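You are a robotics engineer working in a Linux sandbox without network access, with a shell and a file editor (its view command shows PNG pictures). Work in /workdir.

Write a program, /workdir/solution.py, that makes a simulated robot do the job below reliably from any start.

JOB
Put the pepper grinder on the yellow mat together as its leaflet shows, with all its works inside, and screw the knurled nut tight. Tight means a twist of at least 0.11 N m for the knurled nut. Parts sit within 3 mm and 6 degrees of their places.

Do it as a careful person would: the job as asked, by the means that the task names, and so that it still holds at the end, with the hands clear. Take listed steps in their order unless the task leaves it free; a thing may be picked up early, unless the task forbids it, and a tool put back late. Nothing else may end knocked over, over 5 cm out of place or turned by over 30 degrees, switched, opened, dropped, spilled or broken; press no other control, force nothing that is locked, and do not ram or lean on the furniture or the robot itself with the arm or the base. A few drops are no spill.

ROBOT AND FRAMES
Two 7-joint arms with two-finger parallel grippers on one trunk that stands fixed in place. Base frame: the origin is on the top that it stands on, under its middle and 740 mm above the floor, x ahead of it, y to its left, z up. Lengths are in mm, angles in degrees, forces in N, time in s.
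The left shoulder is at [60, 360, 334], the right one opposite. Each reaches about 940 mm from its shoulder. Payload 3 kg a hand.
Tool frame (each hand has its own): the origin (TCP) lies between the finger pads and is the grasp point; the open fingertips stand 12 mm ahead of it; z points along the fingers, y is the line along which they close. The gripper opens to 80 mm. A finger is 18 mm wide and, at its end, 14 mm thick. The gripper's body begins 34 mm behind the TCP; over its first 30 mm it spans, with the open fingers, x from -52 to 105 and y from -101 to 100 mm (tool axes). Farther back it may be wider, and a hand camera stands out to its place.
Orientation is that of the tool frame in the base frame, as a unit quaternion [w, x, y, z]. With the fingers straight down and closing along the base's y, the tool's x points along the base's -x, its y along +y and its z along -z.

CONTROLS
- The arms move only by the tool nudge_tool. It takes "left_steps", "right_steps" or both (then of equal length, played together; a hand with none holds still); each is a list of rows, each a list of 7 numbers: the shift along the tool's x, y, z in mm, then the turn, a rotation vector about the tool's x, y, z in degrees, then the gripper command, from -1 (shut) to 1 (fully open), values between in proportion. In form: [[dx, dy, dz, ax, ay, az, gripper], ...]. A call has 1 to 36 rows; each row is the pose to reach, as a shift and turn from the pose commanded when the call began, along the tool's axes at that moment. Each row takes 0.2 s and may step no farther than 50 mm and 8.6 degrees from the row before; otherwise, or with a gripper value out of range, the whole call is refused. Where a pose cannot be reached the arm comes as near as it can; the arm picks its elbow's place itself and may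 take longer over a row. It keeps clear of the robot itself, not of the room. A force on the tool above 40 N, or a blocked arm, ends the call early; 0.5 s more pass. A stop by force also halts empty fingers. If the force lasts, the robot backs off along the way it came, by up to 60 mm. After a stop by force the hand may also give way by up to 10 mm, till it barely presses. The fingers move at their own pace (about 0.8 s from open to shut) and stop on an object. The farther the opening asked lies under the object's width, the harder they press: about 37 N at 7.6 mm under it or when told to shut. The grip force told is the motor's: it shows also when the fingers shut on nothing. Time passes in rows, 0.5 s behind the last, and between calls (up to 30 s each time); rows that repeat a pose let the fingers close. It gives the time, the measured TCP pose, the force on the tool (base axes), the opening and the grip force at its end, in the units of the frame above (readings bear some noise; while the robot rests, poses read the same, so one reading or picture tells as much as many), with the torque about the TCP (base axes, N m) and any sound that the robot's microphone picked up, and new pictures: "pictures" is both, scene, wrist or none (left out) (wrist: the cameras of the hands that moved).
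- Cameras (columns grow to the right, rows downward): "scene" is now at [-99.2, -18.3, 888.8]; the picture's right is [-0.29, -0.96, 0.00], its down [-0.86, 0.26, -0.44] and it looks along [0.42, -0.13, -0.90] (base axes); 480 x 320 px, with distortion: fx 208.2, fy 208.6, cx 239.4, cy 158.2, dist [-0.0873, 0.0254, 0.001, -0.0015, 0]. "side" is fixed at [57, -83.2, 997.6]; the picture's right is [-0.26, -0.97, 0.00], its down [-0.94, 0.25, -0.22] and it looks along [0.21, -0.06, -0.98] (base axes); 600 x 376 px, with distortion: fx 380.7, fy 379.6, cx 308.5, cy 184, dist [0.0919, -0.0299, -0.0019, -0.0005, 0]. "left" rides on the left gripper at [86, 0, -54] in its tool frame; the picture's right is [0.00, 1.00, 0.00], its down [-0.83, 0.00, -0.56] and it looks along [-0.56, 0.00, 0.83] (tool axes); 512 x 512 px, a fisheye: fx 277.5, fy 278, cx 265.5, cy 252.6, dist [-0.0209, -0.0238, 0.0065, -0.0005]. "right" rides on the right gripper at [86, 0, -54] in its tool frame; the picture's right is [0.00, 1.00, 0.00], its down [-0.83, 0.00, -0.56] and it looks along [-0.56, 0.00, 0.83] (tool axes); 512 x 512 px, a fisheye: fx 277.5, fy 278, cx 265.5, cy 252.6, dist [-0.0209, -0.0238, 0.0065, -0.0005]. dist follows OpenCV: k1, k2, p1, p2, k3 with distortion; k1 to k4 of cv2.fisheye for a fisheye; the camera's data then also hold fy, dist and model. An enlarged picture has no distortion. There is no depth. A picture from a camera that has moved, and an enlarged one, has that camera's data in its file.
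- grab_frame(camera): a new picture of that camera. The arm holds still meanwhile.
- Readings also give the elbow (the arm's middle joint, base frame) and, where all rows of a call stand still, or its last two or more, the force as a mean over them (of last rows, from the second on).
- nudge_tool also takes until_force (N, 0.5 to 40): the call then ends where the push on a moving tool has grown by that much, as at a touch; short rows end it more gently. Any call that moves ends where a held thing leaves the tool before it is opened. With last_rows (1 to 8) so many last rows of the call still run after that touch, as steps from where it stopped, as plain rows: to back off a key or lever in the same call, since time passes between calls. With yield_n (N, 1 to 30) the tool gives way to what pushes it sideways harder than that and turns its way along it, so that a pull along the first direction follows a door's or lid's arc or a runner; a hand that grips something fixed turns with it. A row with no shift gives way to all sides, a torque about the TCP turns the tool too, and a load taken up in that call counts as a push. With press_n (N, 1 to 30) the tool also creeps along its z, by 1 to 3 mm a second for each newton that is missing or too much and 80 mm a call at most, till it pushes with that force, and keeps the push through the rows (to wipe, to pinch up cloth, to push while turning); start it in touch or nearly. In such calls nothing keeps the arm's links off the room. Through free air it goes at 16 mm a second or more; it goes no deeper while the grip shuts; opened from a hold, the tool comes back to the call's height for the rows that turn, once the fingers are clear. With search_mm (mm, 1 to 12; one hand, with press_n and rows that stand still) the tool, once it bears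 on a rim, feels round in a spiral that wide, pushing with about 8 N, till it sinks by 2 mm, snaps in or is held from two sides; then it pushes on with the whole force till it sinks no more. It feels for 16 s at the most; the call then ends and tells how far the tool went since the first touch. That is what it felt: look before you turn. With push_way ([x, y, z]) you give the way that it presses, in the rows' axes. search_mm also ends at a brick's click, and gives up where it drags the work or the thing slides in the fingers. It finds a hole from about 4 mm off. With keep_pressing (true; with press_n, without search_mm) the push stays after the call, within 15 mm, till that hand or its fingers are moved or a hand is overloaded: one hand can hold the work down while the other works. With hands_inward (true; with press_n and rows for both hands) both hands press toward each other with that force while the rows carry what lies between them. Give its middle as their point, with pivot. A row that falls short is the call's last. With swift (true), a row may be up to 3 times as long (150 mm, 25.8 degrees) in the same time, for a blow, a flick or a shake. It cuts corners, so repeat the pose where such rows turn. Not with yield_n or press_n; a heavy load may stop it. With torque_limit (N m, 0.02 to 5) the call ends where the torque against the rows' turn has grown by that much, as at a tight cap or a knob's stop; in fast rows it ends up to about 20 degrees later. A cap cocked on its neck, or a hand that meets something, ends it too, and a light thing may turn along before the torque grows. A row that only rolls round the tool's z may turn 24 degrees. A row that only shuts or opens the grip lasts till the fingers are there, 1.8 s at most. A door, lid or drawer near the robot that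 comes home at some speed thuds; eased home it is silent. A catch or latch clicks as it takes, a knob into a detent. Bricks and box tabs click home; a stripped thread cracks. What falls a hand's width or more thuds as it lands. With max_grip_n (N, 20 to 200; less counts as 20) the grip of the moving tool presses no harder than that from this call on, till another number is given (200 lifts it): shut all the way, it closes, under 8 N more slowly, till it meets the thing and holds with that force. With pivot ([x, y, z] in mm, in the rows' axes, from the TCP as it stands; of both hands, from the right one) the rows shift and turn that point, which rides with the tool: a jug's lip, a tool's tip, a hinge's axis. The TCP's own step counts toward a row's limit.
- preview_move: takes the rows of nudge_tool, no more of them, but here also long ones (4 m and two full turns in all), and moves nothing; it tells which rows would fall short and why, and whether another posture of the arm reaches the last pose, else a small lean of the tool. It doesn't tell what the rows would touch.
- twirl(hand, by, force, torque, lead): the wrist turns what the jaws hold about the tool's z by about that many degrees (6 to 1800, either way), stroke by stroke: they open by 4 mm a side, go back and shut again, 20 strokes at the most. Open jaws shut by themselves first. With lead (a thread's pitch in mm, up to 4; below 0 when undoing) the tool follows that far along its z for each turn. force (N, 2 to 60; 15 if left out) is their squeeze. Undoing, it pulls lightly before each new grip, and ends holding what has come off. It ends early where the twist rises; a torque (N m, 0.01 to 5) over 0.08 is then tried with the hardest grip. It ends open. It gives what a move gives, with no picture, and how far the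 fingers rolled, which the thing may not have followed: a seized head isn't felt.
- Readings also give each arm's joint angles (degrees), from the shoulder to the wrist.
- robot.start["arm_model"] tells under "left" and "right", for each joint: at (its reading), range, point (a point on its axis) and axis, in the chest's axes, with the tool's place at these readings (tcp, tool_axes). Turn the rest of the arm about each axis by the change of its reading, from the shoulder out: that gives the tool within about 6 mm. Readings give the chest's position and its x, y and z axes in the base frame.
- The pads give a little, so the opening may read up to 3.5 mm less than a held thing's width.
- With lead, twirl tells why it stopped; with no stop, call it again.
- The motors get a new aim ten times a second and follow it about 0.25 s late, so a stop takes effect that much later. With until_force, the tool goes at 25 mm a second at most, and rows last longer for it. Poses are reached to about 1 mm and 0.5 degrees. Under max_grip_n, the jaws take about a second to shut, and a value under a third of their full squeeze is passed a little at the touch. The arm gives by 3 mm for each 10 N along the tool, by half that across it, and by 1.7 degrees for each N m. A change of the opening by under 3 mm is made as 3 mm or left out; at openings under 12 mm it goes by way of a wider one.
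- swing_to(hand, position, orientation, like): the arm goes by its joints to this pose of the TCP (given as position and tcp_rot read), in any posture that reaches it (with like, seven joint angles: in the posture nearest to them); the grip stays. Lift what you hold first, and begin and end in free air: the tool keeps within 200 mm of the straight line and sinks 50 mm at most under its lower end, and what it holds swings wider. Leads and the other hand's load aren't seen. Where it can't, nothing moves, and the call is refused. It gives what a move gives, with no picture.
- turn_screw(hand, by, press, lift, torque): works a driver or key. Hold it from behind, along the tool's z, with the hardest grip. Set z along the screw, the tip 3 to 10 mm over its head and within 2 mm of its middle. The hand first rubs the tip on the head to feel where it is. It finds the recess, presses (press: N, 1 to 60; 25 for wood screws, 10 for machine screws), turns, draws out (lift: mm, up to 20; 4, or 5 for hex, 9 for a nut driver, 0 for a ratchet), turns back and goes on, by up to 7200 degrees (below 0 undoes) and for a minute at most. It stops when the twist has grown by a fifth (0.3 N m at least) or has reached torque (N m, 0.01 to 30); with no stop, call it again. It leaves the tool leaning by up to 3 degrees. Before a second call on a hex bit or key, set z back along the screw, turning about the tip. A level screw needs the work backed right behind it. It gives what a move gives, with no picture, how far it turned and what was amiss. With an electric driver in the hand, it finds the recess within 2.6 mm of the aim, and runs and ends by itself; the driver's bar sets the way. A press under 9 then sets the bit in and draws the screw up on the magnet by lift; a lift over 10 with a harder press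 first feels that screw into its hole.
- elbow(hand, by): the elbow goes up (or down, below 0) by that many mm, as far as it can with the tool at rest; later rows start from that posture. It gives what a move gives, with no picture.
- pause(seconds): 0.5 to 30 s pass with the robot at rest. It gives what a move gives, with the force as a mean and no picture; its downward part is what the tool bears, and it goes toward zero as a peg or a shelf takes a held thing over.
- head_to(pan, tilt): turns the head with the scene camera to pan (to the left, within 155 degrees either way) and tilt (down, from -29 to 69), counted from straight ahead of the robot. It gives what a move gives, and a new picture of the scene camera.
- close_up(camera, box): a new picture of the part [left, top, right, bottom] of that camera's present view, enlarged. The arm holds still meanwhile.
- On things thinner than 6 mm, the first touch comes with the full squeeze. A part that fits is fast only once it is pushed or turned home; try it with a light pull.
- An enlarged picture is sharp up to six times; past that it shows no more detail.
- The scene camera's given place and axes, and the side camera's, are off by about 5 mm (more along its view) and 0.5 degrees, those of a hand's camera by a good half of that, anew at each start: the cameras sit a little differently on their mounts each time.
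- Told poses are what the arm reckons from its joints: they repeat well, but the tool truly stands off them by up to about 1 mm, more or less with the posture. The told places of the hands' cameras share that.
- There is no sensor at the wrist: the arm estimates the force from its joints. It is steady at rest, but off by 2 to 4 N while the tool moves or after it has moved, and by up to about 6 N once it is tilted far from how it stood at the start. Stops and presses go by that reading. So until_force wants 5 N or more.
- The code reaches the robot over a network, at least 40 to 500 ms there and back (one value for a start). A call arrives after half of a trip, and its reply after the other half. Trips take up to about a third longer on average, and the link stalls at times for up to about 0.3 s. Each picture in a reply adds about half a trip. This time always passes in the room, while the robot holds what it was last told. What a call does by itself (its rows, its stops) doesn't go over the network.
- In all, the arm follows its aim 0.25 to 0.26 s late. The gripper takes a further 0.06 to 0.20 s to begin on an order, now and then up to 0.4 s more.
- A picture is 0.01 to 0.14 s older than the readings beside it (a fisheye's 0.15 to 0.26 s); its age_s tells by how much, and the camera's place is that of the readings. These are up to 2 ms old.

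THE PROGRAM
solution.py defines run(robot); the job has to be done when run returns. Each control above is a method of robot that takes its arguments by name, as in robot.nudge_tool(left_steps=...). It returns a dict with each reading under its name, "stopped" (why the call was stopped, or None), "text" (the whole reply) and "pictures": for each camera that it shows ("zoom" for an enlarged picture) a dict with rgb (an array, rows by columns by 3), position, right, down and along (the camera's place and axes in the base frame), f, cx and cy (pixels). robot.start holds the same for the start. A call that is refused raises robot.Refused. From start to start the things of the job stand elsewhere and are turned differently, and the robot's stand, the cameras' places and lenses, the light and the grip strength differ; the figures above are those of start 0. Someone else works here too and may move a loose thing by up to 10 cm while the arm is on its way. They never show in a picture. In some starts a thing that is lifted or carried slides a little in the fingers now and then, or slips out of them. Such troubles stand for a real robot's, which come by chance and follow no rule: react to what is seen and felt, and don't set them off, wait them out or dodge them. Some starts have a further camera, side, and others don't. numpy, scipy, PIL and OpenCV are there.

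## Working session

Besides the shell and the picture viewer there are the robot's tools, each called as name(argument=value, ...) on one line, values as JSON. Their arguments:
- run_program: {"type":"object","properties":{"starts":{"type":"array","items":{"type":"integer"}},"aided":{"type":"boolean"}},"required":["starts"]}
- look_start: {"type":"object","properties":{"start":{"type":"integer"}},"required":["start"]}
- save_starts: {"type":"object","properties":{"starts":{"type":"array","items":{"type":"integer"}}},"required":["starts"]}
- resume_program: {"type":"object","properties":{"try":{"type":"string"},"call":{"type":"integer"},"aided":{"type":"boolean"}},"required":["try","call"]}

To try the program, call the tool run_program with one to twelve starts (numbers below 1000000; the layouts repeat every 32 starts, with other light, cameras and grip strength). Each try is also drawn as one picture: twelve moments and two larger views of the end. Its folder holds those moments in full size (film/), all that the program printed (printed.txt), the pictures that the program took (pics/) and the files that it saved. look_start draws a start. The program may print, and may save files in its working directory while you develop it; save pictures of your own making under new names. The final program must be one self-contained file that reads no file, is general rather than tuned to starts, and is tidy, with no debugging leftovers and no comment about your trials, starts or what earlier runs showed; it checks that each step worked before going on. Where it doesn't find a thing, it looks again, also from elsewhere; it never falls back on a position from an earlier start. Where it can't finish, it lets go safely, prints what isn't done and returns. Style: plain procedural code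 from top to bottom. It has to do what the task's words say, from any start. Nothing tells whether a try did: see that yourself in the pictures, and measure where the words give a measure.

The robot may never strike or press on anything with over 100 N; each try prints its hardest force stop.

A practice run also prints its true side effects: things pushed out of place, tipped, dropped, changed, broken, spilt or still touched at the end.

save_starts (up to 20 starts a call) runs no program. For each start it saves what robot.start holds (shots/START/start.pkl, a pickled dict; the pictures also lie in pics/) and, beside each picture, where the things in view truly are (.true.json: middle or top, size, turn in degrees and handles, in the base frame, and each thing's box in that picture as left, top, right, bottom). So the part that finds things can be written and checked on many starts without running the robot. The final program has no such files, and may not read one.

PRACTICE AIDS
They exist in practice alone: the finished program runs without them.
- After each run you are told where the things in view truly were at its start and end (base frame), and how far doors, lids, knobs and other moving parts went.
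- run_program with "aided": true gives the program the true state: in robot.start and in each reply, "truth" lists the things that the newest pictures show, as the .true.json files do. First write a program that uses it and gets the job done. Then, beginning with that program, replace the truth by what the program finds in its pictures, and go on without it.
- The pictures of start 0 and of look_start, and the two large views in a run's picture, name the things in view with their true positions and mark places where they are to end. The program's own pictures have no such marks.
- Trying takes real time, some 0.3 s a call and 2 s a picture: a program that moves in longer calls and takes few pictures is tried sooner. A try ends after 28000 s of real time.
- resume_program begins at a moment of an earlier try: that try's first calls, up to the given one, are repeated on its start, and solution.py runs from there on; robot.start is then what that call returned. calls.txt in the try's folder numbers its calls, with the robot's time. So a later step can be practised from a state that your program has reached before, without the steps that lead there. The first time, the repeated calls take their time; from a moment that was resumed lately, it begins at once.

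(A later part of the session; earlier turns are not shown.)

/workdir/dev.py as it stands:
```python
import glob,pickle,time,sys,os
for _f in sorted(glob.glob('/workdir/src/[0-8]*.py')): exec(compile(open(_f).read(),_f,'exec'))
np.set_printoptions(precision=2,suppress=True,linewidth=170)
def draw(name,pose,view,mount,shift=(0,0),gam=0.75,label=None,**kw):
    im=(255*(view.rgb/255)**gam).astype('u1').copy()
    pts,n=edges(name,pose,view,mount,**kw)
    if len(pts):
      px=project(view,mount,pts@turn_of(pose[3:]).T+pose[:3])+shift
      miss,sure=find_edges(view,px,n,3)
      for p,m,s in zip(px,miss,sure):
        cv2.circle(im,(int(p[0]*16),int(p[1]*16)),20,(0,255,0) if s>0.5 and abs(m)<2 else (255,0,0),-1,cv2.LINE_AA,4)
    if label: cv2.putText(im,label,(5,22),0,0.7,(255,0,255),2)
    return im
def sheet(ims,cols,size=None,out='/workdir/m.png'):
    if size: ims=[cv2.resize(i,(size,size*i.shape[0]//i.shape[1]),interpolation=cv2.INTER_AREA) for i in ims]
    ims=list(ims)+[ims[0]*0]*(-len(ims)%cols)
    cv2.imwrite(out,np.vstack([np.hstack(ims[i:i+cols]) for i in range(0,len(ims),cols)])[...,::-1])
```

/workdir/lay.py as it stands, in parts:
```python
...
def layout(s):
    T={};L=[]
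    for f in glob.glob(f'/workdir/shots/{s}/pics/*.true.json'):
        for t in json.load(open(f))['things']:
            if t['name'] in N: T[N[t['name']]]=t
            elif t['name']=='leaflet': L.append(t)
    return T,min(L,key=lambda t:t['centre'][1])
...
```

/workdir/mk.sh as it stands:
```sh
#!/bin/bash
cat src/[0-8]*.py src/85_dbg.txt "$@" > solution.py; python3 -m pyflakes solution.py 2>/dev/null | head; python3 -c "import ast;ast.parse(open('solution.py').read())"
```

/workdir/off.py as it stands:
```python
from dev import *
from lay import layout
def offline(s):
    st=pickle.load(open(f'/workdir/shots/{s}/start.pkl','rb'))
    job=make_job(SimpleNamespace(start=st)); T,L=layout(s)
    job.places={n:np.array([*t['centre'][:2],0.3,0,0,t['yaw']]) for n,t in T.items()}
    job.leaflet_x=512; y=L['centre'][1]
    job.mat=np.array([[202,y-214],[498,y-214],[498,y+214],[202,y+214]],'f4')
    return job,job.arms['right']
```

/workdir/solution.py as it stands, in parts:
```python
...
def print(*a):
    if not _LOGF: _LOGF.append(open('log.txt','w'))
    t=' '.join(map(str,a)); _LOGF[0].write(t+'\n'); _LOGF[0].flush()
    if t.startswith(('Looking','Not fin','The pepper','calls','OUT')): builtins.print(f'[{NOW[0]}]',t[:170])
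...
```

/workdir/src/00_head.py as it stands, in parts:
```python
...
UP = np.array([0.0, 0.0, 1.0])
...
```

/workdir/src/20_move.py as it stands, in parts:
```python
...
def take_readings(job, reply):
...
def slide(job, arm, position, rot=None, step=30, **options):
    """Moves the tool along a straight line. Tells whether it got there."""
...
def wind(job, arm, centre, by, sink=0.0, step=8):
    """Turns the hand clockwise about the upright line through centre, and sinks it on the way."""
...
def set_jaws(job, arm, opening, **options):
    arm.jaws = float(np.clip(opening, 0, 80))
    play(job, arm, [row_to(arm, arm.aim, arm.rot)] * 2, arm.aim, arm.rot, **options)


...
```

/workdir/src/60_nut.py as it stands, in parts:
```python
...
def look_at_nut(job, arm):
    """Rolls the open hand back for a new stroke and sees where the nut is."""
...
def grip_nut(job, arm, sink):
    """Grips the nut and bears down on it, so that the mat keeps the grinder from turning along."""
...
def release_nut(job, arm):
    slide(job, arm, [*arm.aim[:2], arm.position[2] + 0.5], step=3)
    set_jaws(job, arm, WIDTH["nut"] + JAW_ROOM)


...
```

```bash
cd /workdir && cat lay.py t5.py t8.py; ls runs | tail -30; python3 - <<'E'
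from lay import layout
import numpy as np
for s in range(16):
    T,L=layout(s)
    print(s, 'leaflet',np.round(L['centre']), {n:(int(t['centre'][0]),int(t['centre'][1])) for n,t in T.items()})
E
```

```text
import json,glob,pickle,sys,os,numpy as np
N={'grinder spindle':'spindle','grinding cone':'cone','grinding ring':'ring','grinder spring':'spring','grinder body':'body','guide bush':'bush','grinder head':'head','knurled nut':'nut'}
def layout(s):
    T={};L=[]
    for f in glob.glob(f'/workdir/shots/{s}/pics/*.true.json'):
        for t in json.load(open(f))['things']:
            if t['name'] in N: T[N[t['name']]]=t
            elif t['name']=='leaflet': L.append(t)
    return T,min(L,key=lambda t:t['centre'][1])
if __name__=='__main__':
  for s in range(16):
    T,L=layout(s)
    d=pickle.load(open(f'shots/{s}/start.pkl','rb'))
    o=f"{s} {len(T)} leaf{L['centre'][:2]} {'side' in d['pictures']} "
    P=np.array([t['centre'][:2] for t in T.values()])
    D=np.linalg.norm(P[:,None]-P[None],axis=2)+np.eye(len(P))*999
    o+=f"x{P[:,0].min():.0f}..{P[:,0].max():.0f} dy{P[:,1].min()-L['centre'][1]:.0f}..{P[:,1].max()-L['centre'][1]:.0f} mind {D.min():.0f} | "
    for k,t in T.items():
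        c=np.array(t['centre'][:2]); r=np.linalg.norm(c-[60,-360]); l=np.linalg.norm(c-[60,360])
        if r<240: o+=f"{k}{c} r{r:.0f} l{l:.0f}; "
        if t['tilt']: o+='TILT'
    print(o)
from off import *
for s,name in ((1,'cone'),(13,'cone'),(4,'nut'),(15,'cone')):
    job,arm=offline(s); pose=job.places[name]; print(s,name,pose[:2],np.linalg.norm(pose[:2]-arm.shoulder[:2]))
    base=column(72,0,300)+arm.shoulder*[1,1,0]; pts=obstacles(job,[name]); boxes=hand_boxes(WIDTH[name]+JAW_ROOM)
    for lean in (0,-12,12,-25,25,-40):
        ways=[]
        for yaw in range(0,360,15):
            rot=tool_axes(yaw,lean); place=grip_place(name,pose,rot)
            ways.append(SimpleNamespace(path=way_down(arm,np.linspace(place+70*UP,place,5),rot,FREE_AIR+place[2]),rot=rot,yaw=yaw))
        g=[hand_gap(job,w.path,w.rot,boxes,pts)>3 for w in ways]; gb=[hand_gap(job,w.path,w.rot,boxes,base)>3 for w in ways]
        a=set(follow(arm,np.array([w.path[-2:] for w in ways]),np.array([w.rot for w in ways]))[0])
        b=set(follow(arm,np.array([w.path[5:] for w in ways]),np.array([w.rot for w in ways]))[0])
        c=set(follow(arm,np.array([w.path for w in ways]),np.array([w.rot for w in ways]))[0])
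        f=lambda v:''.join('#' if x else '.' for x in v); m=lambda S:f([k in S for k in range(24)])
        print(f'{lean:4d} parts',f(g),'base',f(gb),'end',m(a),'low',m(b),'all',m(c))
from dev import *
ims=[]
for run,n in (('026_start0','nut'),('026_start7','spring'),('026_start10','body'),('024_start2','ring'),('026_start6','nut'),('026_start6','spring'),('026_start6','ring'),('026_start6','cone')):
    S=pickle.load(open(f'runs/{run}/survey.pkl','rb'))
    for v in (S[-2:] if run!='026_start6' else S[:2]):
        c=np.array(v['truth'][n]['centre'],float); best=None
        for t in v['tiles']:
            w=make_view(t); p=project(w,v['mount'],c); m=min(p.min(),(512-p).min())
            if best is None or m>best[0]: best=(m,w,p)
        m,w,p=best; h=100 if n=='body' else 50
        im=cv2.getRectSubPix(w.rgb.astype('u1'),(2*h,2*h),tuple(p)); ims.append(cv2.resize(im,(400,400),interpolation=cv2.INTER_CUBIC))
    print(n,v['truth'][n],w.f,w.rgb.shape)
sheet(ims,4)
009_start14
010_start14
011_start14
012_start14
013_start14
014_start14
015_start14
016_start14
017_start14
018_start14
019_start14
020_start14
021_start14
022_start14
023_start14
024_start2
024_start8
025_start8
026_start0
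026_start1
026_start10
026_start11
026_start12
026_start13
026_start3
026_start4
026_start5
026_start6
026_start7
026_start9
0 leaflet [ 627. -195.  133.] {'spindle': (178, -190), 'cone': (228, -273), 'ring': (443, -158), 'spring': (385, -106), 'body': (341, -32), 'bush': (261, -79), 'head': (326, -175), 'nut': (331, -341)}
1 leaflet [ 636. -200.  133.] {'spindle': (452, -218), 'cone': (160, -256), 'ring': (290, -124), 'spring': (419, -290), 'body': (172, -98), 'bush': (435, -100), 'head': (336, -281), 'nut': (266, -192)}
2 leaflet [ 637. -288.  133.] {'spindle': (257, -257), 'cone': (374, -383), 'ring': (421, -452), 'spring': (288, -135), 'body': (452, -348), 'bush': (356, -279), 'head': (249, -429), 'nut': (373, -219)}
3 leaflet [ 626. -193.  133.] {'spindle': (252, -229), 'cone': (304, -127), 'ring': (417, -96), 'spring': (315, -76), 'body': (111, -80), 'bush': (321, -346), 'head': (344, -192), 'nut': (325, -297)}
4 leaflet [ 625. -166.  133.] {'spindle': (402, -232), 'cone': (187, -126), 'ring': (222, -253), 'spring': (439, -149), 'body': (298, -133), 'bush': (302, -305), 'head': (420, -26), 'nut': (193, -312)}
5 leaflet [ 622. -160.  133.] {'spindle': (454, -233), 'cone': (464, -168), 'ring': (325, -152), 'spring': (214, -269), 'body': (392, 12), 'bush': (459, -318), 'head': (289, -364), 'nut': (313, -264)}
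6 leaflet [ 625. -180.  133.] {'spindle': (441, -198), 'cone': (252, -357), 'ring': (457, -378), 'spring': (266, -253), 'body': (165, -126), 'bush': (332, -355), 'head': (440, -54), 'nut': (213, -264)}
7 leaflet [ 638. -161.  133.] {'spindle': (453, -83), 'cone': (444, -256), 'ring': (307, -205), 'spring': (436, -139), 'body': (302, -63), 'bush': (188, -63), 'head': (236, -217), 'nut': (386, -292)}
8 leaflet [ 630. -450.  133.] {'spindle': (195, -631), 'cone': (389, -569), 'ring': (314, -384), 'spring': (300, -283), 'body': (351, -481), 'bush': (477, -580), 'head': (438, -437), 'nut': (270, -662)}
9 leaflet [ 637. -197.  133.] {'spindle': (281, -245), 'cone': (327, -159), 'ring': (481, -283), 'spring': (267, -145), 'body': (320, -84), 'bush': (279, -315), 'head': (397, -250), 'nut': (256, -61)}
10 leaflet [ 608. -165.  133.] {'spindle': (402, -119), 'cone': (470, -7), 'ring': (180, -4), 'spring': (205, -257), 'body': (431, -253), 'bush': (320, -81), 'head': (349, -283), 'nut': (434, -389)}
11 leaflet [ 638. -294.  133.] {'spindle': (260, -468), 'cone': (318, -288), 'ring': (393, -280), 'spring': (247, -235), 'body': (362, -378), 'bush': (482, -434), 'head': (402, -209), 'nut': (431, -406)}
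12 leaflet [ 639. -168.  133.] {'spindle': (363, -339), 'cone': (232, -210), 'ring': (204, -292), 'spring': (194, -145), 'body': (126, -207), 'bush': (276, -59), 'head': (422, -98), 'nut': (498, -131)}
13 leaflet [ 632. -350.  133.] {'spindle': (414, -248), 'cone': (133, -478), 'ring': (403, -393), 'spring': (428, -319), 'body': (429, -505), 'bush': (297, -545), 'head': (276, -385), 'nut': (359, -482)}
14 leaflet [ 640. -197.  133.] {'spindle': (467, -200), 'cone': (362, -141), 'ring': (279, -173), 'spring': (285, -269), 'body': (465, -74), 'bush': (337, -89), 'head': (369, -308), 'nut': (365, -371)}
15 leaflet [ 645. -378.  133.] {'spindle': (324, -214), 'cone': (84, -478), 'ring': (470, -302), 'spring': (415, -277), 'body': (394, -398), 'bush': (297, -439), 'head': (250, -331), 'nut': (183, -553)}
```

View /workdir/start0/pics/000_side.png

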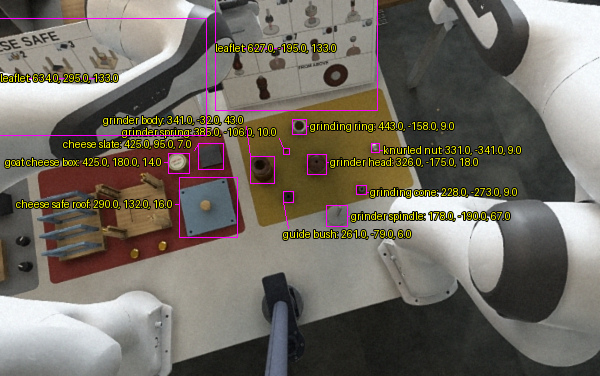

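```bash
cd /workdir && for s in 3 5 6 9; do echo == $s; grep -E "DBG twist|look_at_nut|nut depth" runs/026_start$s/log.txt | sed -E 's/d \[[^]]*\]//' | cut -c1-190; done; grep -h REFUSED runs/026_start*/log.txt | cut -c1-260 | sed -E 's/\[[0-9]+\]//' | sort | uniq -c; grep -h "stub:" runs/02[46]_start*/log.txt | cut -c1-300
```

```text
== 3
DBG nut depth 1.9568071370656241 [-0.6 -0.6  0.3]
  [311] fit 50 look_at_nut nut [ 421.04 -327.83  131.55   -0.     -0.      0.02]  found [0.72] T [ 422. -328.  142. -114.    0.]
  [320] fit 51 look_at_nut nut [ 420.52 -327.58  130.89   -0.     -0.      0.03]  found [0.72] T [ 422. -328.  141.  -33.    0.]
  [329] fit 52 look_at_nut nut [ 420.   -327.58  130.      0.     -0.      0.02]  found [0.74] T [ 421. -327.  140.   46.    0.]
  [338] fit 53 look_at_nut nut [ 419.42 -327.6   129.32   -0.     -0.     -0.  ]  found [0.74] T [ 421. -327.  139.  127.    0.]
  [347] fit 54 look_at_nut nut [ 418.25 -327.32  128.53    0.     -0.     -0.  ]  found [0.61] T [ 419. -327.  139. -153.    0.]
  [356] fit 55 look_at_nut nut [ 417.74 -327.28  127.43    0.     -0.     -0.02]  found [0.71] T [ 419. -327.  138.  -72.    0.]
  [359] fit 56 look_at_nut nut [ 417.33 -327.47  127.3     0.      0.     -0.  ]  found [0.77] T [ 419. -327.  138.  -72.    0.]
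DBG twist -0.06858302491528434 [-0.03 -0.01 -0.03 -0.08 -0.05 -0.01 -0.04 -0.17 -0.1  -0.06 -0.06 -0.1  -0.12 -0.1 ] [-0.4  1.   0.3]
  [376] fit 57 look_at_nut nut [ 417.   -327.26  127.44   -0.     -0.      0.  ]  found [0.61] T [ 419. -327.  138.  -72.    0.]
DBG twist 0.09616847593616742 [ 0.05 -0.03  0.12  0.11  0.14  0.11  0.11  0.06  0.06  0.08  0.12  0.16  0.25  0.01] [-3.   1.  23.8]
  [398] fit 58 look_at_nut nut [ 416.01 -326.2   126.92   -0.     -0.     -0.01]  found [0.68] T [ 417. -326.  137.    7.    0.]
== 5
DBG nut depth 1.404522306417448 [-0.1 -0.2  1.5]
  [297] fit 47 look_at_nut nut [ 452.48 -230.97  132.08   -0.     -0.      0.04]  found [0.68] T [ 453. -230.  142.  -11.    0.]
  [306] fit 48 look_at_nut nut [ 451.26 -231.01  131.6     0.     -0.     -0.02]  found [0.69] T [ 452. -230.  141.   69.    0.]
  [315] fit 49 look_at_nut nut [ 451.07 -231.08  130.66   -0.     -0.     -0.01]  found [0.67] T [ 452. -230.  140.  149.    0.]
  [324] fit 50 look_at_nut nut [ 450.83 -230.91  129.8     0.     -0.     -0.05]  found [0.68] T [ 452. -230.  139. -131.    0.]
  [333] fit 51 look_at_nut nut [ 449.98 -231.37  129.2    -0.     -0.     -0.02]  found [0.53] T [ 450. -231.  139.  -51.    0.]
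  [342] fit 52 look_at_nut nut [ 449.21 -230.04  128.5    -0.     -0.     -0.05]  found [0.67] T [ 450. -230.  138.   30.    0.]
  [351] fit 53 look_at_nut nut [ 447.33 -229.72  127.81   -0.     -0.      0.  ]  found [0.65] T [ 448. -229.  137.  110.    0.]
  [353] fit 54 look_at_nut nut [ 446.72 -229.68  127.45   -0.     -0.     -0.02]  found [0.7] T [ 448. -229.  137.  110.    0.]
DBG twist -0.04466885048240014 [-0.02  0.03 -0.11 -0.03 -0.07 -0.17 -0.08  0.06  0.03 -0.04 -0.1  -0.07 -0.01 -0.05] [ 0.3 -0.1  0.6]
  [370] fit 55 look_at_nut nut [ 446.82 -229.9   127.43    0.     -0.     -0.04]  found [0.74] T [ 448. -229.  137.  110.    0.]
DBG twist 0.08030086785875344 [-0.02  0.09  0.02  0.02  0.08  0.14  0.16  0.08  0.07  0.08  0.05  0.11  0.18  0.07] [-1.7 -1.1 21.1]
  [392] fit 56 look_at_nut nut [ 445.52 -229.53  127.07   -0.     -0.     -0.03]  found [0.64] T [ 447. -229.  136. -167.    0.]
DBG twist 0.15519336750065468 [0.19 0.12 0.19 0.2  0.22 0.17 0.14 0.06 0.22 0.19 0.13 0.09 0.15 0.1 ] [-1.7 -0.6 20.7]
  [414] fit 57 look_at_nut nut [ 444.2  -229.7   126.79   -0.     -0.      0.  ]  found [0.62] T [ 445. -229.  136.  -72.    0.]
== 6
DBG nut depth 2.6894873997404716 [-0.5 -0.7  0.4]
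  [292] fit 47 look_at_nut nut [ 435.56 -197.51  131.35   -0.     -0.     -0.  ]  found [0.58] T [ 436. -197.  142. -175.    0.]
  [301] fit 48 look_at_nut nut [ 434.55 -196.64  131.17   -0.     -0.      0.03]  found [0.68] T [ 435. -196.  141.  -95.    0.]
  [310] fit 49 look_at_nut nut [ 434.5  -196.78  129.87    0.     -0.      0.01]  found [0.75] T [ 435. -196.  140.  -14.    0.]
  [319] fit 50 look_at_nut nut [ 433.96 -196.14  129.31    0.     -0.     -0.  ]  found [0.67] T [ 434. -196.  139.   65.    0.]
  [328] fit 51 look_at_nut nut [ 433.58 -195.89  128.66    0.     -0.      0.  ]  found [0.67] T [ 434. -195.  139.  146.    0.]
  [337] fit 52 look_at_nut nut [ 432.56 -195.54  128.08   -0.     -0.     -0.01]  found [0.64] T [ 433. -195.  138. -135.    0.]
  [339] fit 53 look_at_nut nut [ 432.58 -195.69  127.78    0.     -0.      0.01]  found [0.66] T [ 433. -195.  138. -135.    0.]
DBG twist 0.012367716633097775 [ 0.01 -0.03 -0.05  0.04  0.02  0.04  0.   -0.03  0.08  0.05  0.07 -0.03 -0.03  0.05] [ 0.1 -0.1  0.1]
  [356] fit 54 look_at_nut nut [ 432.33 -195.87  127.49    0.     -0.      0.02]  found [0.71] T [ 433. -195.  138. -135.    0.]
DBG twist 0.11644268754864266 [0.07 0.12 0.12 0.05 0.15 0.19 0.1  0.24 0.08 0.12 0.09 0.11 0.15 0.05] [-0.4 -1.5 23.4]
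  [378] fit 55 look_at_nut nut [ 431.67 -195.32  127.06    0.     -0.     -0.02]  found [0.68] T [ 432. -194.  137.  -50.    0.]
DBG twist 0.1562859695274306 [0.15 0.23 0.08 0.17 0.14 0.07 0.2  0.18 0.15 0.15 0.08 0.18 0.14 0.27] [-1.2 -1.8 22.7]
  [400] fit 56 look_at_nut nut [ 430.97 -194.54  126.15   -0.     -0.      0.  ]  found [0.63] T [ 431. -194.  136.   30.    0.]
DBG twist 0.25484200007757657 [0.22 0.19 0.23 0.31 0.28 0.33 0.18 0.21 0.21 0.3  0.29 0.37 0.26 0.19] [-1.   0.6 25.3]
  [422] fit 57 look_at_nut nut [ 429.6  -193.93  126.05   -0.     -0.      0.  ]  found [0.67] T [ 430. -193.  136.  112.    0.]
== 9
DBG nut depth 2.2809141066038876 [ 1.9 -1.1  0.2]
  [273] fit 46 look_at_nut nut [ 422.48 -153.69  131.8    -0.     -0.      0.  ]  found [0.61] T [ 424. -153.  142.  137.    0.]
  [282] fit 47 look_at_nut nut [ 421.96 -153.37  131.05    0.     -0.      0.02]  found [0.72] T [ 423. -153.  141. -143.    0.]
  [291] fit 48 look_at_nut nut [ 420.73 -153.08  130.51    0.     -0.      0.01]  found [0.63] T [ 422. -153.  140.  -63.    0.]
  [300] fit 49 look_at_nut nut [ 419.76 -152.75  129.57    0.     -0.      0.  ]  found [0.66] T [ 421. -152.  139.   17.    0.]
  [309] fit 50 look_at_nut nut [ 419.24 -152.01  128.96    0.     -0.     -0.02]  found [0.73] T [ 420. -152.  139.   98.    0.]
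  [318] fit 51 look_at_nut nut [ 418.99 -152.2   128.16    0.     -0.     -0.04]  found [0.71] T [ 420. -152.  138.  179.    0.]
  [320] fit 52 look_at_nut nut [ 418.74 -152.27  128.13    0.     -0.     -0.02]  found [0.7] T [ 420. -152.  138.  179.    0.]
DBG twist -0.0014174443722726033 [-0.02 -0.1   0.05 -0.04 -0.01  0.07  0.07 -0.08 -0.04 -0.02  0.02  0.02  0.07 -0.02] [ 1.5 -0.7 -1.4]
  [337] fit 53 look_at_nut nut [ 418.64 -152.25  127.74    0.     -0.      0.  ]  found [0.67] T [ 420. -152.  138.  179.    0.]
DBG twist 0.10605634268429225 [0.04 0.09 0.07 0.04 0.16 0.15 0.12 0.01 0.19 0.02 0.1  0.14 0.22 0.14] [ 1.7 -1.6 17. ]
  [359] fit 54 look_at_nut nut [ 417.87 -151.99  127.35    0.     -0.     -0.02]  found [0.6] T [ 419. -152.  137. -107.    0.]
DBG twist 0.10425801580836537 [-0.01  0.12  0.07  0.05  0.1   0.07  0.07  0.12  0.05  0.17  0.03  0.15  0.22  0.24] [ 0.7 -0.5 19.8]
  [381] fit 55 look_at_nut nut [ 417.24 -151.66  127.01    0.     -0.     -0.02]  found [0.49] T [ 418. -151.  136.  -21.    0.]
DBG twist 0.22683296057680846 [0.26 0.28 0.22 0.14 0.2  0.32 0.15 0.29 0.19 0.25 0.29 0.15 0.21 0.22] [ 1.7 -0.3 26.2]
  [403] fit 56 look_at_nut nut [ 416.39 -151.34  126.76   -0.     -0.     -0.02]  found [0.65] T [ 418. -151.  136.   78.    0.]
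     84    REFUSED swing_to it found no way there; nothing moved
Not finished: stub: nut lies {'name': 'knurled nut', 'centre': [400.0, -352.0, 9.0], 'size': [21.0, 21.0, 17.0], 'yaw': -68.0, 'tilt': 175, 'foot_top_z': [-1.0, 19.0]}. Not fitted: nut.
Not finished: stub: body lies {'name': 'grinder body', 'centre': [469.0, -177.0, 26.0], 'size': [54.0, 54.0, 86.0], 'yaw': -80.0, 'tilt': 92, 'foot_top_z': [-12.0, 64.0]}. Not fitted: body, bush, head, nut.
Not finished: stub: spring lies {'name': 'grinder spring', 'centre': [334.0, -154.0, 7.0], 'size': [14.0, 14.0, 20.0], 'yaw': -133.0, 'tilt': 90, 'foot_top_z': [-2.0, 16.0]}. Not fitted: spring, body, bush, head, nut.
```

```bash
cd /workdir && sed -n '298,306p' runs/026_start6/calls.txt | cut -c1-200; grep -E "DBG mount" runs/026_start6/log.txt; tail -5 runs/026_start6/printed.txt | cut -c1-300; ls runs/026_start6 runs/025_start8; grep -E "^  \[(29[0-9]|30[0-9])\]" runs/026_start6/log.txt | cut -c1-200
```

```text
298 482.4 s nudge_tool
299 483.3 s nudge_tool
300 490.9 s nudge_tool
301 491.1 s close_up
302 492.0 s nudge_tool
303 493.5 s nudge_tool
304 494.7 s nudge_tool
305 502.5 s nudge_tool
306 503.5 s nudge_tool
DBG mount [-2.48 -0.29 -5.69  0.1  -0.17 -0.09]
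[250] Looking round again: the nut is not where it was.
[424] The pepper grinder is put together and its nut is tight.
[424] calls 424 cpu 12.793113618
runs/025_start8:
calls.txt
film
film.png
log.pkl
pics
printed.txt
solution.py

runs/026_start6:
calls.txt
film
film.png
log.pkl
log.txt
pics
printed.txt
solution.py
survey.pkl
  [292] fit 47 look_at_nut nut [ 435.56 -197.51  131.35   -0.     -0.     -0.  ] d [-1.46  0.12  0.55 -0.   -0.   -0.  ] found [0.58] T [ 436. -197.  142. -175.    0.]
  [301] fit 48 look_at_nut nut [ 434.55 -196.64  131.17   -0.     -0.      0.03] d [-1.01  0.88 -0.18 -0.   -0.    0.03] found [0.68] T [ 435. -196.  141.  -95.    0.]
```

```bash
cd /workdir && cat > src/95_x.txt <<'E'
def _run(robot):
    job,arm=resumed(robot,6,[-2.48,-0.29,-5.69,0.1,-0.17,-0.09]); arm.jaws=38.5
    job.places['spindle']=np.array([434.55,-196.64,0.3,0,0,0]); job.places['nut']=np.array([434.55,-196.64,131.17,0,0,0]); job.done=['spindle']
    def felt(n,by=20):
        T=[];L=[]
        for _ in range(n):
            wind(job,arm,arm.aim,by,step=5)
            T.append(arm.torque[2]); L.append(Rot.from_matrix(arm.measured_rot@arm.rot.T).as_rotvec(degrees=True)[2]/1.7)
        print('OUT by',by,'torque %.3f lag %.3f'%(np.mean(T[2:]),np.mean(L[2:])),'first/last half %.2f %.2f'%(np.mean((np.add(T,L))[2:n//2+1])/2,np.mean(np.add(T,L)[n//2+1:])/2),'F',arm.force,'z %.1f'%arm.position[2],tr('nut','head'))
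    look_at_nut(job,arm); felt(14)
    for sink in (13,2,13,2,2,2,2,2,13,13):
        look_at_nut(job,arm); grip_nut(job,arm,sink); felt(14); release_nut(job,arm); job.robot.grab_frame(camera='right')
    look_at_nut(job,arm); felt(14)
E
./mk.sh src/94_head.txt src/95_x.txt
```

```text
(no output)
```

resume_program(try="026_start6", call=301, aided=true)

```text
start 6: the program ran to its end; ended at 910 s after 263 calls; force stops 0; side effects: none; picture: runs/027_start6/film.png
truly, at the start (base frame, mm): grinder spindle middle [441.0, -198.0, 67.0], turned 134.0 degrees; grinding cone middle [252.0, -357.0, 9.0], turned -52.0 degrees; grinding ring middle [457.0, -378.0, 9.0], turned 72.0 degrees; grinder spring middle [266.0, -253.0, 10.0], turned -96.0 degrees; grinder body middle [165.0, -126.0, 43.0], turned 140.0 degrees; guide bush middle [332.0, -355.0, 6.0], turned -77.0 degrees; grinder head middle [440.0, -54.0, 18.0], turned 104.0 degrees; knurled nut middle [213.0, -264.0, 9.0], turned -80.0 degrees; leaflet middle [625.0, -180.0, 133.0], turned -91.0 degrees; cheese slate middle [425.0, 95.0, 7.0], turned -90.0 degrees; goat cheese box middle [425.0, 180.0, 14.0], turned -80.0 degrees; leaflet middle [634.0, 295.0, 133.0], turned -90.0 degrees
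truly, at the end (base frame, mm): grinder spindle middle [422.0, -194.0, 67.0], turned 97.0 degrees; grinding cone middle [422.0, -194.0, 15.0], turned 7.0 degrees; grinding ring middle [422.0, -194.0, 15.0], turned 37.0 degrees; grinder spring middle [422.0, -194.0, 33.0], turned -129.0 degrees; grinder body middle [422.0, -194.0, 49.0], turned 70.0 degrees; guide bush middle [422.0, -194.0, 92.0], turned -94.0 degrees; grinder head middle [422.0, -194.0, 110.0], turned 86.0 degrees; knurled nut middle [422.0, -194.0, 136.0], turned 11.0 degrees; leaflet middle [625.0, -180.0, 133.0], turned -91.0 degrees; cheese slate middle [425.0, 95.0, 7.0], turned -90.0 degrees; cheese safe roof middle [290.0, 132.0, 16.0], turned -90.0 degrees; gauze panel middle [346.0, 450.0, 48.0], turned -90.0 degrees; gauze panel middle [388.0, 450.0, 48.0], turned -90.0 degrees; gauze panel middle [304.0, 450.0, 48.0], turned -90.0 degrees; gauze panel middle [262.0, 450.0, 48.0], turned -90.0 degrees; goat cheese box middle [425.0, 180.0, 14.0], turned -80.0 degrees
[16] OUT by 20 torque 0.101 lag 0.015 first/last half 0.06 0.05 F [ 0.8 -0.6 -0.2] z 146.7 {'nut': [435.0, -196.0, 141.0, -95.0, 0.0], 'head': [435.0, -197.0, 110.0, 130.0, 0.
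[36] OUT by 20 torque 0.140 lag 0.271 first/last half 0.22 0.19 F [-3.3  0.6 16.4] z 140.5 {'nut': [436.0, -195.0, 140.0, -14.0, 0.0], 'head': [435.0, -195.0, 110.0, 69.0, 0.0
[59] OUT by 20 torque 0.051 lag 0.164 first/last half 0.13 0.09 F [-0.8 -1.7  6.2] z 145.3 {'nut': [433.0, -195.0, 140.0, 66.0, 1.0], 'head': [432.0, -195.0, 110.0, 64.0, 1.0]
[82] OUT by 20 torque 0.157 lag 0.243 first/last half 0.18 0.22 F [-0.6 -2.7 16.3] z 140.5 {'nut': [433.0, -196.0, 139.0, 154.0, 0.0], 'head': [433.0, -195.0, 110.0, -39.0, 0.
[105] OUT by 20 torque 0.047 lag 0.103 first/last half 0.09 0.06 F [-1.1 -0.4  3.5] z 144.2 {'nut': [430.0, -197.0, 138.0, -126.0, 0.0], 'head': [430.0, -197.0, 110.0, -41.0, 0
[128] OUT by 20 torque 0.057 lag 0.099 first/last half 0.12 0.04 F [-0.3 -1.   4. ] z 142.9 {'nut': [428.0, -196.0, 138.0, -46.0, 0.0], 'head': [428.0, -196.0, 110.0, -49.0, 0.
[151] OUT by 20 torque 0.105 lag 0.105 first/last half 0.10 0.11 F [ 0.1 -1.   3.9] z 142.5 {'nut': [428.0, -196.0, 137.0, 34.0, 0.0], 'head': [428.0, -196.0, 110.0, -50.0, 0.0
[174] OUT by 20 torque 0.098 lag 0.058 first/last half 0.09 0.07 F [ 0.8 -0.2  3.5] z 141.6 {'nut': [427.0, -195.0, 136.0, 112.0, 0.0], 'head': [427.0, -195.0, 110.0, 127.0, 0.
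[197] OUT by 20 torque 0.073 lag 0.101 first/last half 0.08 0.10 F [1.  0.8 3.9] z 141.7 {'nut': [426.0, -194.0, 137.0, -160.0, 0.0], 'head': [426.0, -194.0, 110.0, -144.0, 0.0
[220] OUT by 20 torque 0.302 lag 0.401 first/last half 0.32 0.38 F [-0.6 -0.7 25.9] z 140.0 {'nut': [427.0, -192.0, 136.0, -73.0, 0.0], 'head': [427.0, -192.0, 110.0, -6.0, 0.0
[243] OUT by 20 torque 0.294 lag 0.346 first/last half 0.30 0.34 F [-1.4  1.5 26.2] z 140.1 {'nut': [426.0, -192.0, 136.0, 11.0, 0.0], 'head': [426.0, -192.0, 110.0, 87.0, 0.0]
[263] OUT by 20 torque 0.081 lag 0.021 first/last half 0.06 0.05 F [-0.3 -0.7  0.7] z 142.3 {'nut': [422.0, -194.0, 136.0, 11.0, 0.0], 'head': [422.0, -194.0, 110.0, 86.0, 0.0]
[263] calls 263 cpu 2.622350633
```

```bash
cd /workdir && cat src/91_creep.py | head -30; cat > src/95_x.txt <<'E'
def _run(robot):
    job,arm=resumed(robot,6,[-2.48,-0.29,-5.69,0.1,-0.17,-0.09]); arm.jaws=38.5
    job.places['spindle']=np.array([434.55,-196.64,0.3,0,0,0]); job.places['nut']=np.array([434.55,-196.64,131.17,0,0,0]); job.done=['spindle']
    def show(tag):
        t=job.robot.grab_frame(camera='right')
        lag=Rot.from_matrix(arm.measured_rot@arm.rot.T).as_rotvec(degrees=True)[2]/1.7
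        print('OUT',tag,'t %.1f z %.1f aim %.1f'%(t['time_s'],arm.position[2],arm.aim[2]),'Fz %.1f Tz %.2f lag %.2f'%(arm.force[2],arm.torque[2],lag),'op',arm.opening,t['right_grip_force'],'nut',TRUTH['nut'][2:4],'head',TRUTH['head'][3])
    look_at_nut(job,arm)
    slide(job,arm,job.places['nut'][:3]+18*UP); set_jaws(job,arm,0,max_grip_n=200); show('grip')
    slide(job,arm,arm.aim-10*UP,step=3); show('press')
    for k in range(3):
        take_readings(job,job.robot.pause(seconds=3)); show('wait')
    for k in range(4):
        wind(job,arm,arm.aim,60,step=8); show('wind')
    release_nut(job,arm); show('open')
E
./mk.sh src/94_head.txt src/95_x.txt
```

```text
np.set_printoptions(precision=2,suppress=True,linewidth=170)
def run(robot):
    job=make_job(robot); arm=job.arms['right']; left=job.arms['left']
    def goto(arm,p,R):
        idx,t,st=follow(arm,np.array([[p]],float),np.array([R])); return swing(job,arm,np.array(p,float),R,t[st.argmin()][0])
    goto(left,[350,330,400],tool_axes(0))
    for p,R in (([400,-260,260],tool_axes(30)),([450,-420,260],tool_axes(170,-40))):
        p=np.array(p,float); goto(arm,p,R)
        print('swing err',arm.position-arm.aim,arm.force)
        for mode in ('plain','gain1','gain.6'):
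            slide(job,arm,p+[20,10,0]); slide(job,arm,p); print(mode,'start',arm.position-p)
            for k in range(1,9):
                miss=(p-arm.position)*[1,1,0]*{'plain':0,'gain1':1,'gain.6':.6}[mode]
                ok=slide(job,arm,arm.aim+miss-2.5*UP,step=2.5,until_force=6)
                print('  ',ok,arm.position-p,'aim',arm.aim-p,arm.force,arm.torque)
            ok=slide(job,arm,arm.aim-12*UP,step=2.5,until_force=6)
            print('  long',ok,arm.position-p,'aim',arm.aim-p,arm.force)
            ok=slide(job,arm,arm.aim-30*UP,step=5,until_force=6)
            print('  long',ok,arm.position-p,'aim',arm.aim-p,arm.force)
            ok=slide(job,arm,arm.aim+6*UP)
            print('  up',ok,arm.position-p,'aim',arm.aim-p,arm.force)
            ok=slide(job,arm,arm.aim-6*UP,step=2,until_force=6)
            print('  down',ok,arm.position-p,'aim',arm.aim-p,arm.force)
```

resume_program(try="026_start6", call=301, aided=true)

```text
start 6: the program crashed; ended at 495 s after 5 calls; force stops 0; side effects: pm knob is still touched; picture: runs/028_start6/film.png
truly, at the start (base frame, mm): grinder spindle middle [441.0, -198.0, 67.0], turned 134.0 degrees; grinding cone middle [252.0, -357.0, 9.0], turned -52.0 degrees; grinding ring middle [457.0, -378.0, 9.0], turned 72.0 degrees; grinder spring middle [266.0, -253.0, 10.0], turned -96.0 degrees; grinder body middle [165.0, -126.0, 43.0], turned 140.0 degrees; guide bush middle [332.0, -355.0, 6.0], turned -77.0 degrees; grinder head middle [440.0, -54.0, 18.0], turned 104.0 degrees; knurled nut middle [213.0, -264.0, 9.0], turned -80.0 degrees; leaflet middle [625.0, -180.0, 133.0], turned -91.0 degrees; cheese slate middle [425.0, 95.0, 7.0], turned -90.0 degrees; goat cheese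 box middle [425.0, 180.0, 14.0], turned -80.0 degrees; leaflet middle [634.0, 295.0, 133.0], turned -90.0 degrees
truly, at the end (base frame, mm): grinder spindle middle [435.0, -196.0, 67.0], turned 130.0 degrees; grinder body middle [435.0, -197.0, 49.0], turned 108.0 degrees; grinder head middle [435.0, -197.0, 110.0], turned 130.0 degrees; knurled nut middle [435.0, -196.0, 141.0], turned -95.0 degrees; leaflet middle [625.0, -180.0, 133.0], turned -91.0 degrees; cheese slate middle [425.0, 95.0, 7.0], turned -90.0 degrees; gauze panel middle [346.0, 450.0, 48.0], turned -90.0 degrees; gauze panel middle [388.0, 450.0, 48.0], turned -90.0 degrees; gauze panel middle [304.0, 450.0, 48.0], turned -90.0 degrees; cheese safe roof middle [290.0, 132.0, 16.0], turned -90.0 degrees; gauze panel middle [262.0, 450.0, 48.0], turned -90.0 degrees; goat cheese box middle [425.0, 180.0, 14.0], turned -80.0 degrees; cheese safe frame middle [328.0, 295.0, 57.0], turned -90.0 degrees; panel holder middle [325.0, 450.0, 9.0], turned -90.0 degrees; thumb nut middle [219.0, 330.0, 8.0], turned -90.0 degrees; leaflet middle [634.0, 295.0, 133.0], turned -90.0 degrees
[5] calls 5 cpu 0.413664206
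Traceback (most recent call last):
  File "solution.py", line 1019, in run
    try: _run(robot)
         ~~~~^^^^^^^
  File "solution.py", line 1059, in _run
    slide(job,arm,job.places['nut'][:3]+18*UP); set_jaws(job,arm,0,max_grip_n=200); show('grip')
                                                                                    ~~~~^^^^^^^^
  File "solution.py", line 1057, in show
    print('OUT',tag,'t %.1f z %.1f aim %.1f'%(t['time_s'],arm.position[2],arm.aim[2]),'Fz %.1f Tz %.2f lag %.2f'%(arm.force[2],arm.torque[2],lag),'op',arm.opening,t['right_grip_force'],'nut',TRUTH['nut'][2:4],'head',TRUTH['head'][3])
                                              ~^^^^^^^^^^
KeyError: 'time_s'
```

```bash
cd /workdir && sed -i "s/'t %.1f z %.1f aim %.1f'%(t\['time_s'\],/'z %.1f aim %.1f'%(/; s/,t\['right_grip_force'\]//" src/95_x.txt && ./mk.sh src/94_head.txt src/95_x.txt
```

```text
(no output)
```

resume_program(try="026_start6", call=301, aided=true)

```text
start 6: the program ran to its end; ended at 521 s after 24 calls; force stops 0; side effects: none; picture: runs/029_start6/film.png
truly, at the start (base frame, mm): grinder spindle middle [441.0, -198.0, 67.0], turned 134.0 degrees; grinding cone middle [252.0, -357.0, 9.0], turned -52.0 degrees; grinding ring middle [457.0, -378.0, 9.0], turned 72.0 degrees; grinder spring middle [266.0, -253.0, 10.0], turned -96.0 degrees; grinder body middle [165.0, -126.0, 43.0], turned 140.0 degrees; guide bush middle [332.0, -355.0, 6.0], turned -77.0 degrees; grinder head middle [440.0, -54.0, 18.0], turned 104.0 degrees; knurled nut middle [213.0, -264.0, 9.0], turned -80.0 degrees; leaflet middle [625.0, -180.0, 133.0], turned -91.0 degrees; cheese slate middle [425.0, 95.0, 7.0], turned -90.0 degrees; goat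 cheese box middle [425.0, 180.0, 14.0], turned -80.0 degrees; leaflet middle [634.0, 295.0, 133.0], turned -90.0 degrees
truly, at the end (base frame, mm): grinder spindle middle [431.0, -199.0, 67.0], turned 128.0 degrees; grinder body middle [431.0, -200.0, 49.0], turned 106.0 degrees; grinder head middle [431.0, -199.0, 110.0], turned 128.0 degrees; knurled nut middle [431.0, -199.0, 140.0], turned 25.0 degrees; leaflet middle [625.0, -180.0, 133.0], turned -91.0 degrees; cheese slate middle [425.0, 95.0, 7.0], turned -90.0 degrees; gauze panel middle [346.0, 450.0, 48.0], turned -90.0 degrees; gauze panel middle [388.0, 450.0, 48.0], turned -90.0 degrees; cheese safe roof middle [290.0, 132.0, 16.0], turned -90.0 degrees; gauze panel middle [304.0, 450.0, 48.0], turned -90.0 degrees; gauze panel middle [262.0, 450.0, 48.0], turned -90.0 degrees; goat cheese box middle [425.0, 180.0, 14.0], turned -80.0 degrees; cheese safe frame middle [328.0, 295.0, 57.0], turned -90.0 degrees; panel holder middle [325.0, 450.0, 9.0], turned -90.0 degrees; thumb nut middle [219.0, 330.0, 8.0], turned -90.0 degrees; leaflet middle [634.0, 295.0, 133.0], turned -90.0 degrees
[5] OUT grip z 148.6 aim 148.8 Fz -0.2 Tz 0.02 lag -0.08 op 20.2 nut [141. -95.] head 130.0
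[7] OUT press z 148.2 aim 138.8 Fz 21.2 Tz -0.02 lag -0.08 op 20.2 nut [141. -95.] head 130.0
[9] OUT wait z 148.1 aim 138.8 Fz 20.3 Tz -0.03 lag -0.08 op 20.2 nut [141. -95.] head 130.0
[11] OUT wait z 148.1 aim 138.8 Fz 20.3 Tz 0.00 lag -0.08 op 20.2 nut [141. -95.] head 130.0
[13] OUT wait z 148.0 aim 138.8 Fz 20.1 Tz -0.04 lag -0.08 op 20.2 nut [141. -95.] head 130.0
[15] OUT wind z 147.8 aim 138.8 Fz 21.6 Tz 0.00 lag 0.19 op 20.2 nut [ 141. -154.] head 130.0
[17] OUT wind z 147.4 aim 138.8 Fz 16.9 Tz 0.07 lag 0.17 op 20.2 nut [141. 146.] head 130.0
[19] OUT wind z 147.2 aim 138.8 Fz 16.1 Tz 0.05 lag 0.07 op 20.2 nut [140.  86.] head 130.0
[21] OUT wind z 147.0 aim 138.8 Fz 17.3 Tz 0.05 lag 0.25 op 20.2 nut [140.  26.] head 130.0
[24] OUT open z 147.5 aim 147.5 Fz -0.2 Tz 0.14 lag 0.19 op 38.1 nut [140.  25.] head 128.0
[24] calls 24 cpu 0.552092406
```

```bash
cd /workdir && wc -l runs/027_start6/calls.txt; grep -n grab_frame runs/027_start6/calls.txt | tail -11; grep look_at_nut runs/027_start6/log.txt | cut -c1-170; cat > src/95_x.txt <<'E'
def _run(robot):
    job,arm=resumed(robot,6,[-2.48,-0.29,-5.69,0.1,-0.17,-0.09]); arm.jaws=38.5
    job.places['spindle']=np.array([427,-195,0.3,0,0,0]); job.places['nut']=np.array([427,-195,127,0,0,0]); job.done=['spindle']
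    def felt(tag,n,by=20):
        T=[];L=[];F=[];Z=[]
        for _ in range(n):
            wind(job,arm,arm.aim,by,step=5)
            T.append(arm.torque[2]); L.append(Rot.from_matrix(arm.measured_rot@arm.rot.T).as_rotvec(degrees=True)[2]/1.7); F.append(arm.force[2]); Z.append(arm.position[2])
        job.robot.grab_frame(camera='right')
        print('OUT',tag,'torque %.3f lag %.3f F %.1f z %.1f..%.1f'%(np.mean(T[2:]),np.mean(L[2:]),np.mean(F[2:]),Z[0],Z[-1]),'nut',TRUTH['nut'][3],'rel',(TRUTH['nut'][3]-TRUTH['head'][3])%360,TRUTH['nut'][:2])
    look_at_nut(job,arm); felt('idle',14)
    for sink in (2,5,7,9,11,13):
        look_at_nut(job,arm); slide(job,arm,[*job.places['nut'][:2],128.1+18]); set_jaws(job,arm,0,max_grip_n=200); z=arm.position[2]
        slide(job,arm,arm.aim-sink*UP,step=3); print('OUT sink',sink,'z %.1f -> %.1f'%(z,arm.position[2]),arm.force,arm.opening)
        felt('   ',14); release_nut(job,arm)
    look_at_nut(job,arm); felt('idle',14)
E
./mk.sh src/94_head.txt src/95_x.txt
```

```text
564 runs/027_start6/calls.txt
261:261 415.5 s grab_frame
340:340 549.6 s grab_frame
363:363 584.8 s grab_frame
386:386 623.4 s grab_frame
409:409 660.5 s grab_frame
432:432 695.6 s grab_frame
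455:455 730.9 s grab_frame
478:478 768.5 s grab_frame
501:501 804.9 s grab_frame
524:524 841.8 s grab_frame
547:547 880.8 s grab_frame
  [2] fit 0 look_at_nut nut [ 434.31 -196.73  130.77    0.     -0.      0.  ] d [-0.24 -0.09 -0.4   0.   -0.    0.  ] found [0.74] T [ 435. -196.  141.  -95.    0.]
  [19] fit 1 look_at_nut nut [ 434.32 -197.24  130.69    0.     -0.     -0.01] d [ 0.01 -0.51 -0.08  0.   -0.   -0.01] found [0.65] T [ 435. -196.  141.  -95.    0.]
  [42] fit 2 look_at_nut nut [ 432.85 -196.52  129.99    0.     -0.     -0.  ] d [-1.48  0.72 -0.71  0.   -0.   -0.  ] found [0.69] T [ 433. -196.  140.  -14.    0.]
  [65] fit 3 look_at_nut nut [ 431.29 -197.24  130.39    0.     -0.      0.01] d [-1.56 -0.72  0.41  0.   -0.    0.01] found [0.68] T [ 432. -197.  140.   66.    0.]
  [88] fit 4 look_at_nut nut [ 430.58 -197.13  129.31   -0.     -0.      0.01] d [-0.71  0.11 -1.09 -0.   -0.    0.01] found [0.46] T [ 430. -197.  139.  153.    0.]
  [111] fit 5 look_at_nut nut [ 429.45 -196.64  127.96    0.     -0.      0.01] d [-1.13  0.49 -1.35  0.   -0.    0.01] found [0.65] T [ 430. -196.  138. -126.    0.]
  [134] fit 6 look_at_nut nut [ 428.17 -196.7   128.15   -0.     -0.      0.01] d [-1.28 -0.06  0.2  -0.   -0.    0.01] found [0.58] T [ 428. -196.  138.  -46.    0.]
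  [157] fit 7 look_at_nut nut [ 427.38 -196.85  126.83    0.     -0.      0.02] d [-0.79 -0.15 -1.32  0.   -0.    0.02] found [0.61] T [ 428. -196.  137.   34.    0.]
  [180] fit 8 look_at_nut nut [ 426.01 -195.73  126.46   -0.     -0.      0.05] d [-1.37  1.12 -0.37 -0.   -0.    0.05] found [0.67] T [ 427. -195.  136.  112.    0.]
  [203] fit 9 look_at_nut nut [ 424.26 -194.34  126.34   -0.     -0.      0.03] d [-1.74  1.39 -0.12 -0.   -0.    0.03] found [0.62] T [ 425. -194.  136. -160.    0.]
  [226] fit 10 look_at_nut nut [ 422.87 -193.89  126.42    0.     -0.      0.  ] d [-1.4   0.45  0.08  0.   -0.    0.  ] found [0.47] T [ 423. -193.  136.  -73.    0.]
  [249] fit 11 look_at_nut nut [ 421.26 -194.27  126.02    0.     -0.     -0.01] d [-1.6  -0.38 -0.4   0.   -0.   -0.01] found [0.62] T [ 422. -194.  136.   11.    0.]
```

```bash
cd /workdir && sed -i 's/\[427,-195,/[426,-195,/g' src/95_x.txt && ./mk.sh src/94_head.txt src/95_x.txt
```

```text
(no output)
```

resume_program(try="027_start6", call=478, aided=true)

```text
start 6: the program ran to its end; ended at 1051 s after 174 calls; force stops 0; side effects: none; picture: runs/030_start6/film.png
truly, at the start (base frame, mm): grinder spindle middle [441.0, -198.0, 67.0], turned 134.0 degrees; grinding cone middle [252.0, -357.0, 9.0], turned -52.0 degrees; grinding ring middle [457.0, -378.0, 9.0], turned 72.0 degrees; grinder spring middle [266.0, -253.0, 10.0], turned -96.0 degrees; grinder body middle [165.0, -126.0, 43.0], turned 140.0 degrees; guide bush middle [332.0, -355.0, 6.0], turned -77.0 degrees; grinder head middle [440.0, -54.0, 18.0], turned 104.0 degrees; knurled nut middle [213.0, -264.0, 9.0], turned -80.0 degrees; leaflet middle [625.0, -180.0, 133.0], turned -91.0 degrees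; cheese slate middle [425.0, 95.0, 7.0], turned -90.0 degrees; goat cheese box middle [425.0, 180.0, 14.0], turned -80.0 degrees; leaflet middle [634.0, 295.0, 133.0], turned -90.0 degrees
truly, at the end (base frame, mm): grinder spindle middle [415.0, -189.0, 67.0], turned -11.0 degrees; grinder body middle [414.0, -189.0, 49.0], turned -37.0 degrees; grinder head middle [415.0, -189.0, 110.0], turned -20.0 degrees; knurled nut middle [415.0, -189.0, 136.0], turned -65.0 degrees; leaflet middle [625.0, -180.0, 133.0], turned -91.0 degrees; cheese slate middle [425.0, 95.0, 7.0], turned -90.0 degrees; cheese safe roof middle [290.0, 132.0, 16.0], turned -90.0 degrees; gauze panel middle [346.0, 450.0, 48.0], turned -90.0 degrees; gauze panel middle [388.0, 450.0, 48.0], turned -90.0 degrees; gauze panel middle [304.0, 450.0, 48.0], turned -90.0 degrees; goat cheese box middle [425.0, 180.0, 14.0], turned -80.0 degrees; gauze panel middle [262.0, 450.0, 48.0], turned -90.0 degrees; cheese safe frame middle [328.0, 295.0, 57.0], turned -90.0 degrees; panel holder middle [325.0, 450.0, 9.0], turned -90.0 degrees; thumb nut middle [219.0, 330.0, 8.0], turned -90.0 degrees; leaflet middle [634.0, 295.0, 133.0], turned -90.0 degrees
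[18] OUT idle torque 0.061 lag -0.027 F 0.4 z 142.7..142.9 nut 112.0 rel 345.0 [ 427. -195.]
[24] OUT sink 2 z 146.6 -> 146.6 [-0.6 -1.3  4.9] 19.9
[39] OUT     torque 0.099 lag -0.002 F 3.0 z 146.4..145.0 nut -159.0 rel 345.0 [ 424. -194.]
[47] OUT sink 5 z 146.6 -> 146.7 [-0.7 -3.4 12.9] 19.9
[62] OUT     torque 0.154 lag 0.143 F 6.0 z 145.5..143.7 nut -67.0 rel 341.0 [ 422. -193.]
[70] OUT sink 7 z 146.5 -> 146.3 [-3.9 -3.3 16.7] 19.9
[85] OUT     torque 0.164 lag 0.158 F 9.6 z 144.6..143.4 nut 24.0 rel 337.0 [ 422. -191.]
[93] OUT sink 9 z 146.8 -> 144.4 [-1.9 -3.1 17.7] 20.2
[108] OUT     torque 0.223 lag 0.118 F 14.9 z 143.5..143.5 nut 112.0 rel 334.0 [ 421. -191.]
[116] OUT sink 11 z 146.6 -> 143.8 [-3.5 -3.2 20.3] 19.9
[131] OUT     torque 0.266 lag 0.220 F 18.8 z 143.4..143.4 nut -156.0 rel 330.0 [ 419. -189.]
[139] OUT sink 13 z 146.4 -> 143.7 [-4.6 -4.1 23.7] 19.9
[154] OUT     torque 0.245 lag 0.186 F 16.9 z 143.2..140.4 nut -65.0 rel 315.0 [ 416. -188.]
[174] OUT idle torque 0.103 lag -0.093 F 0.2 z 142.2..142.2 nut -65.0 rel 315.0 [ 415. -189.]
[174] calls 174 cpu 2.021049498
```

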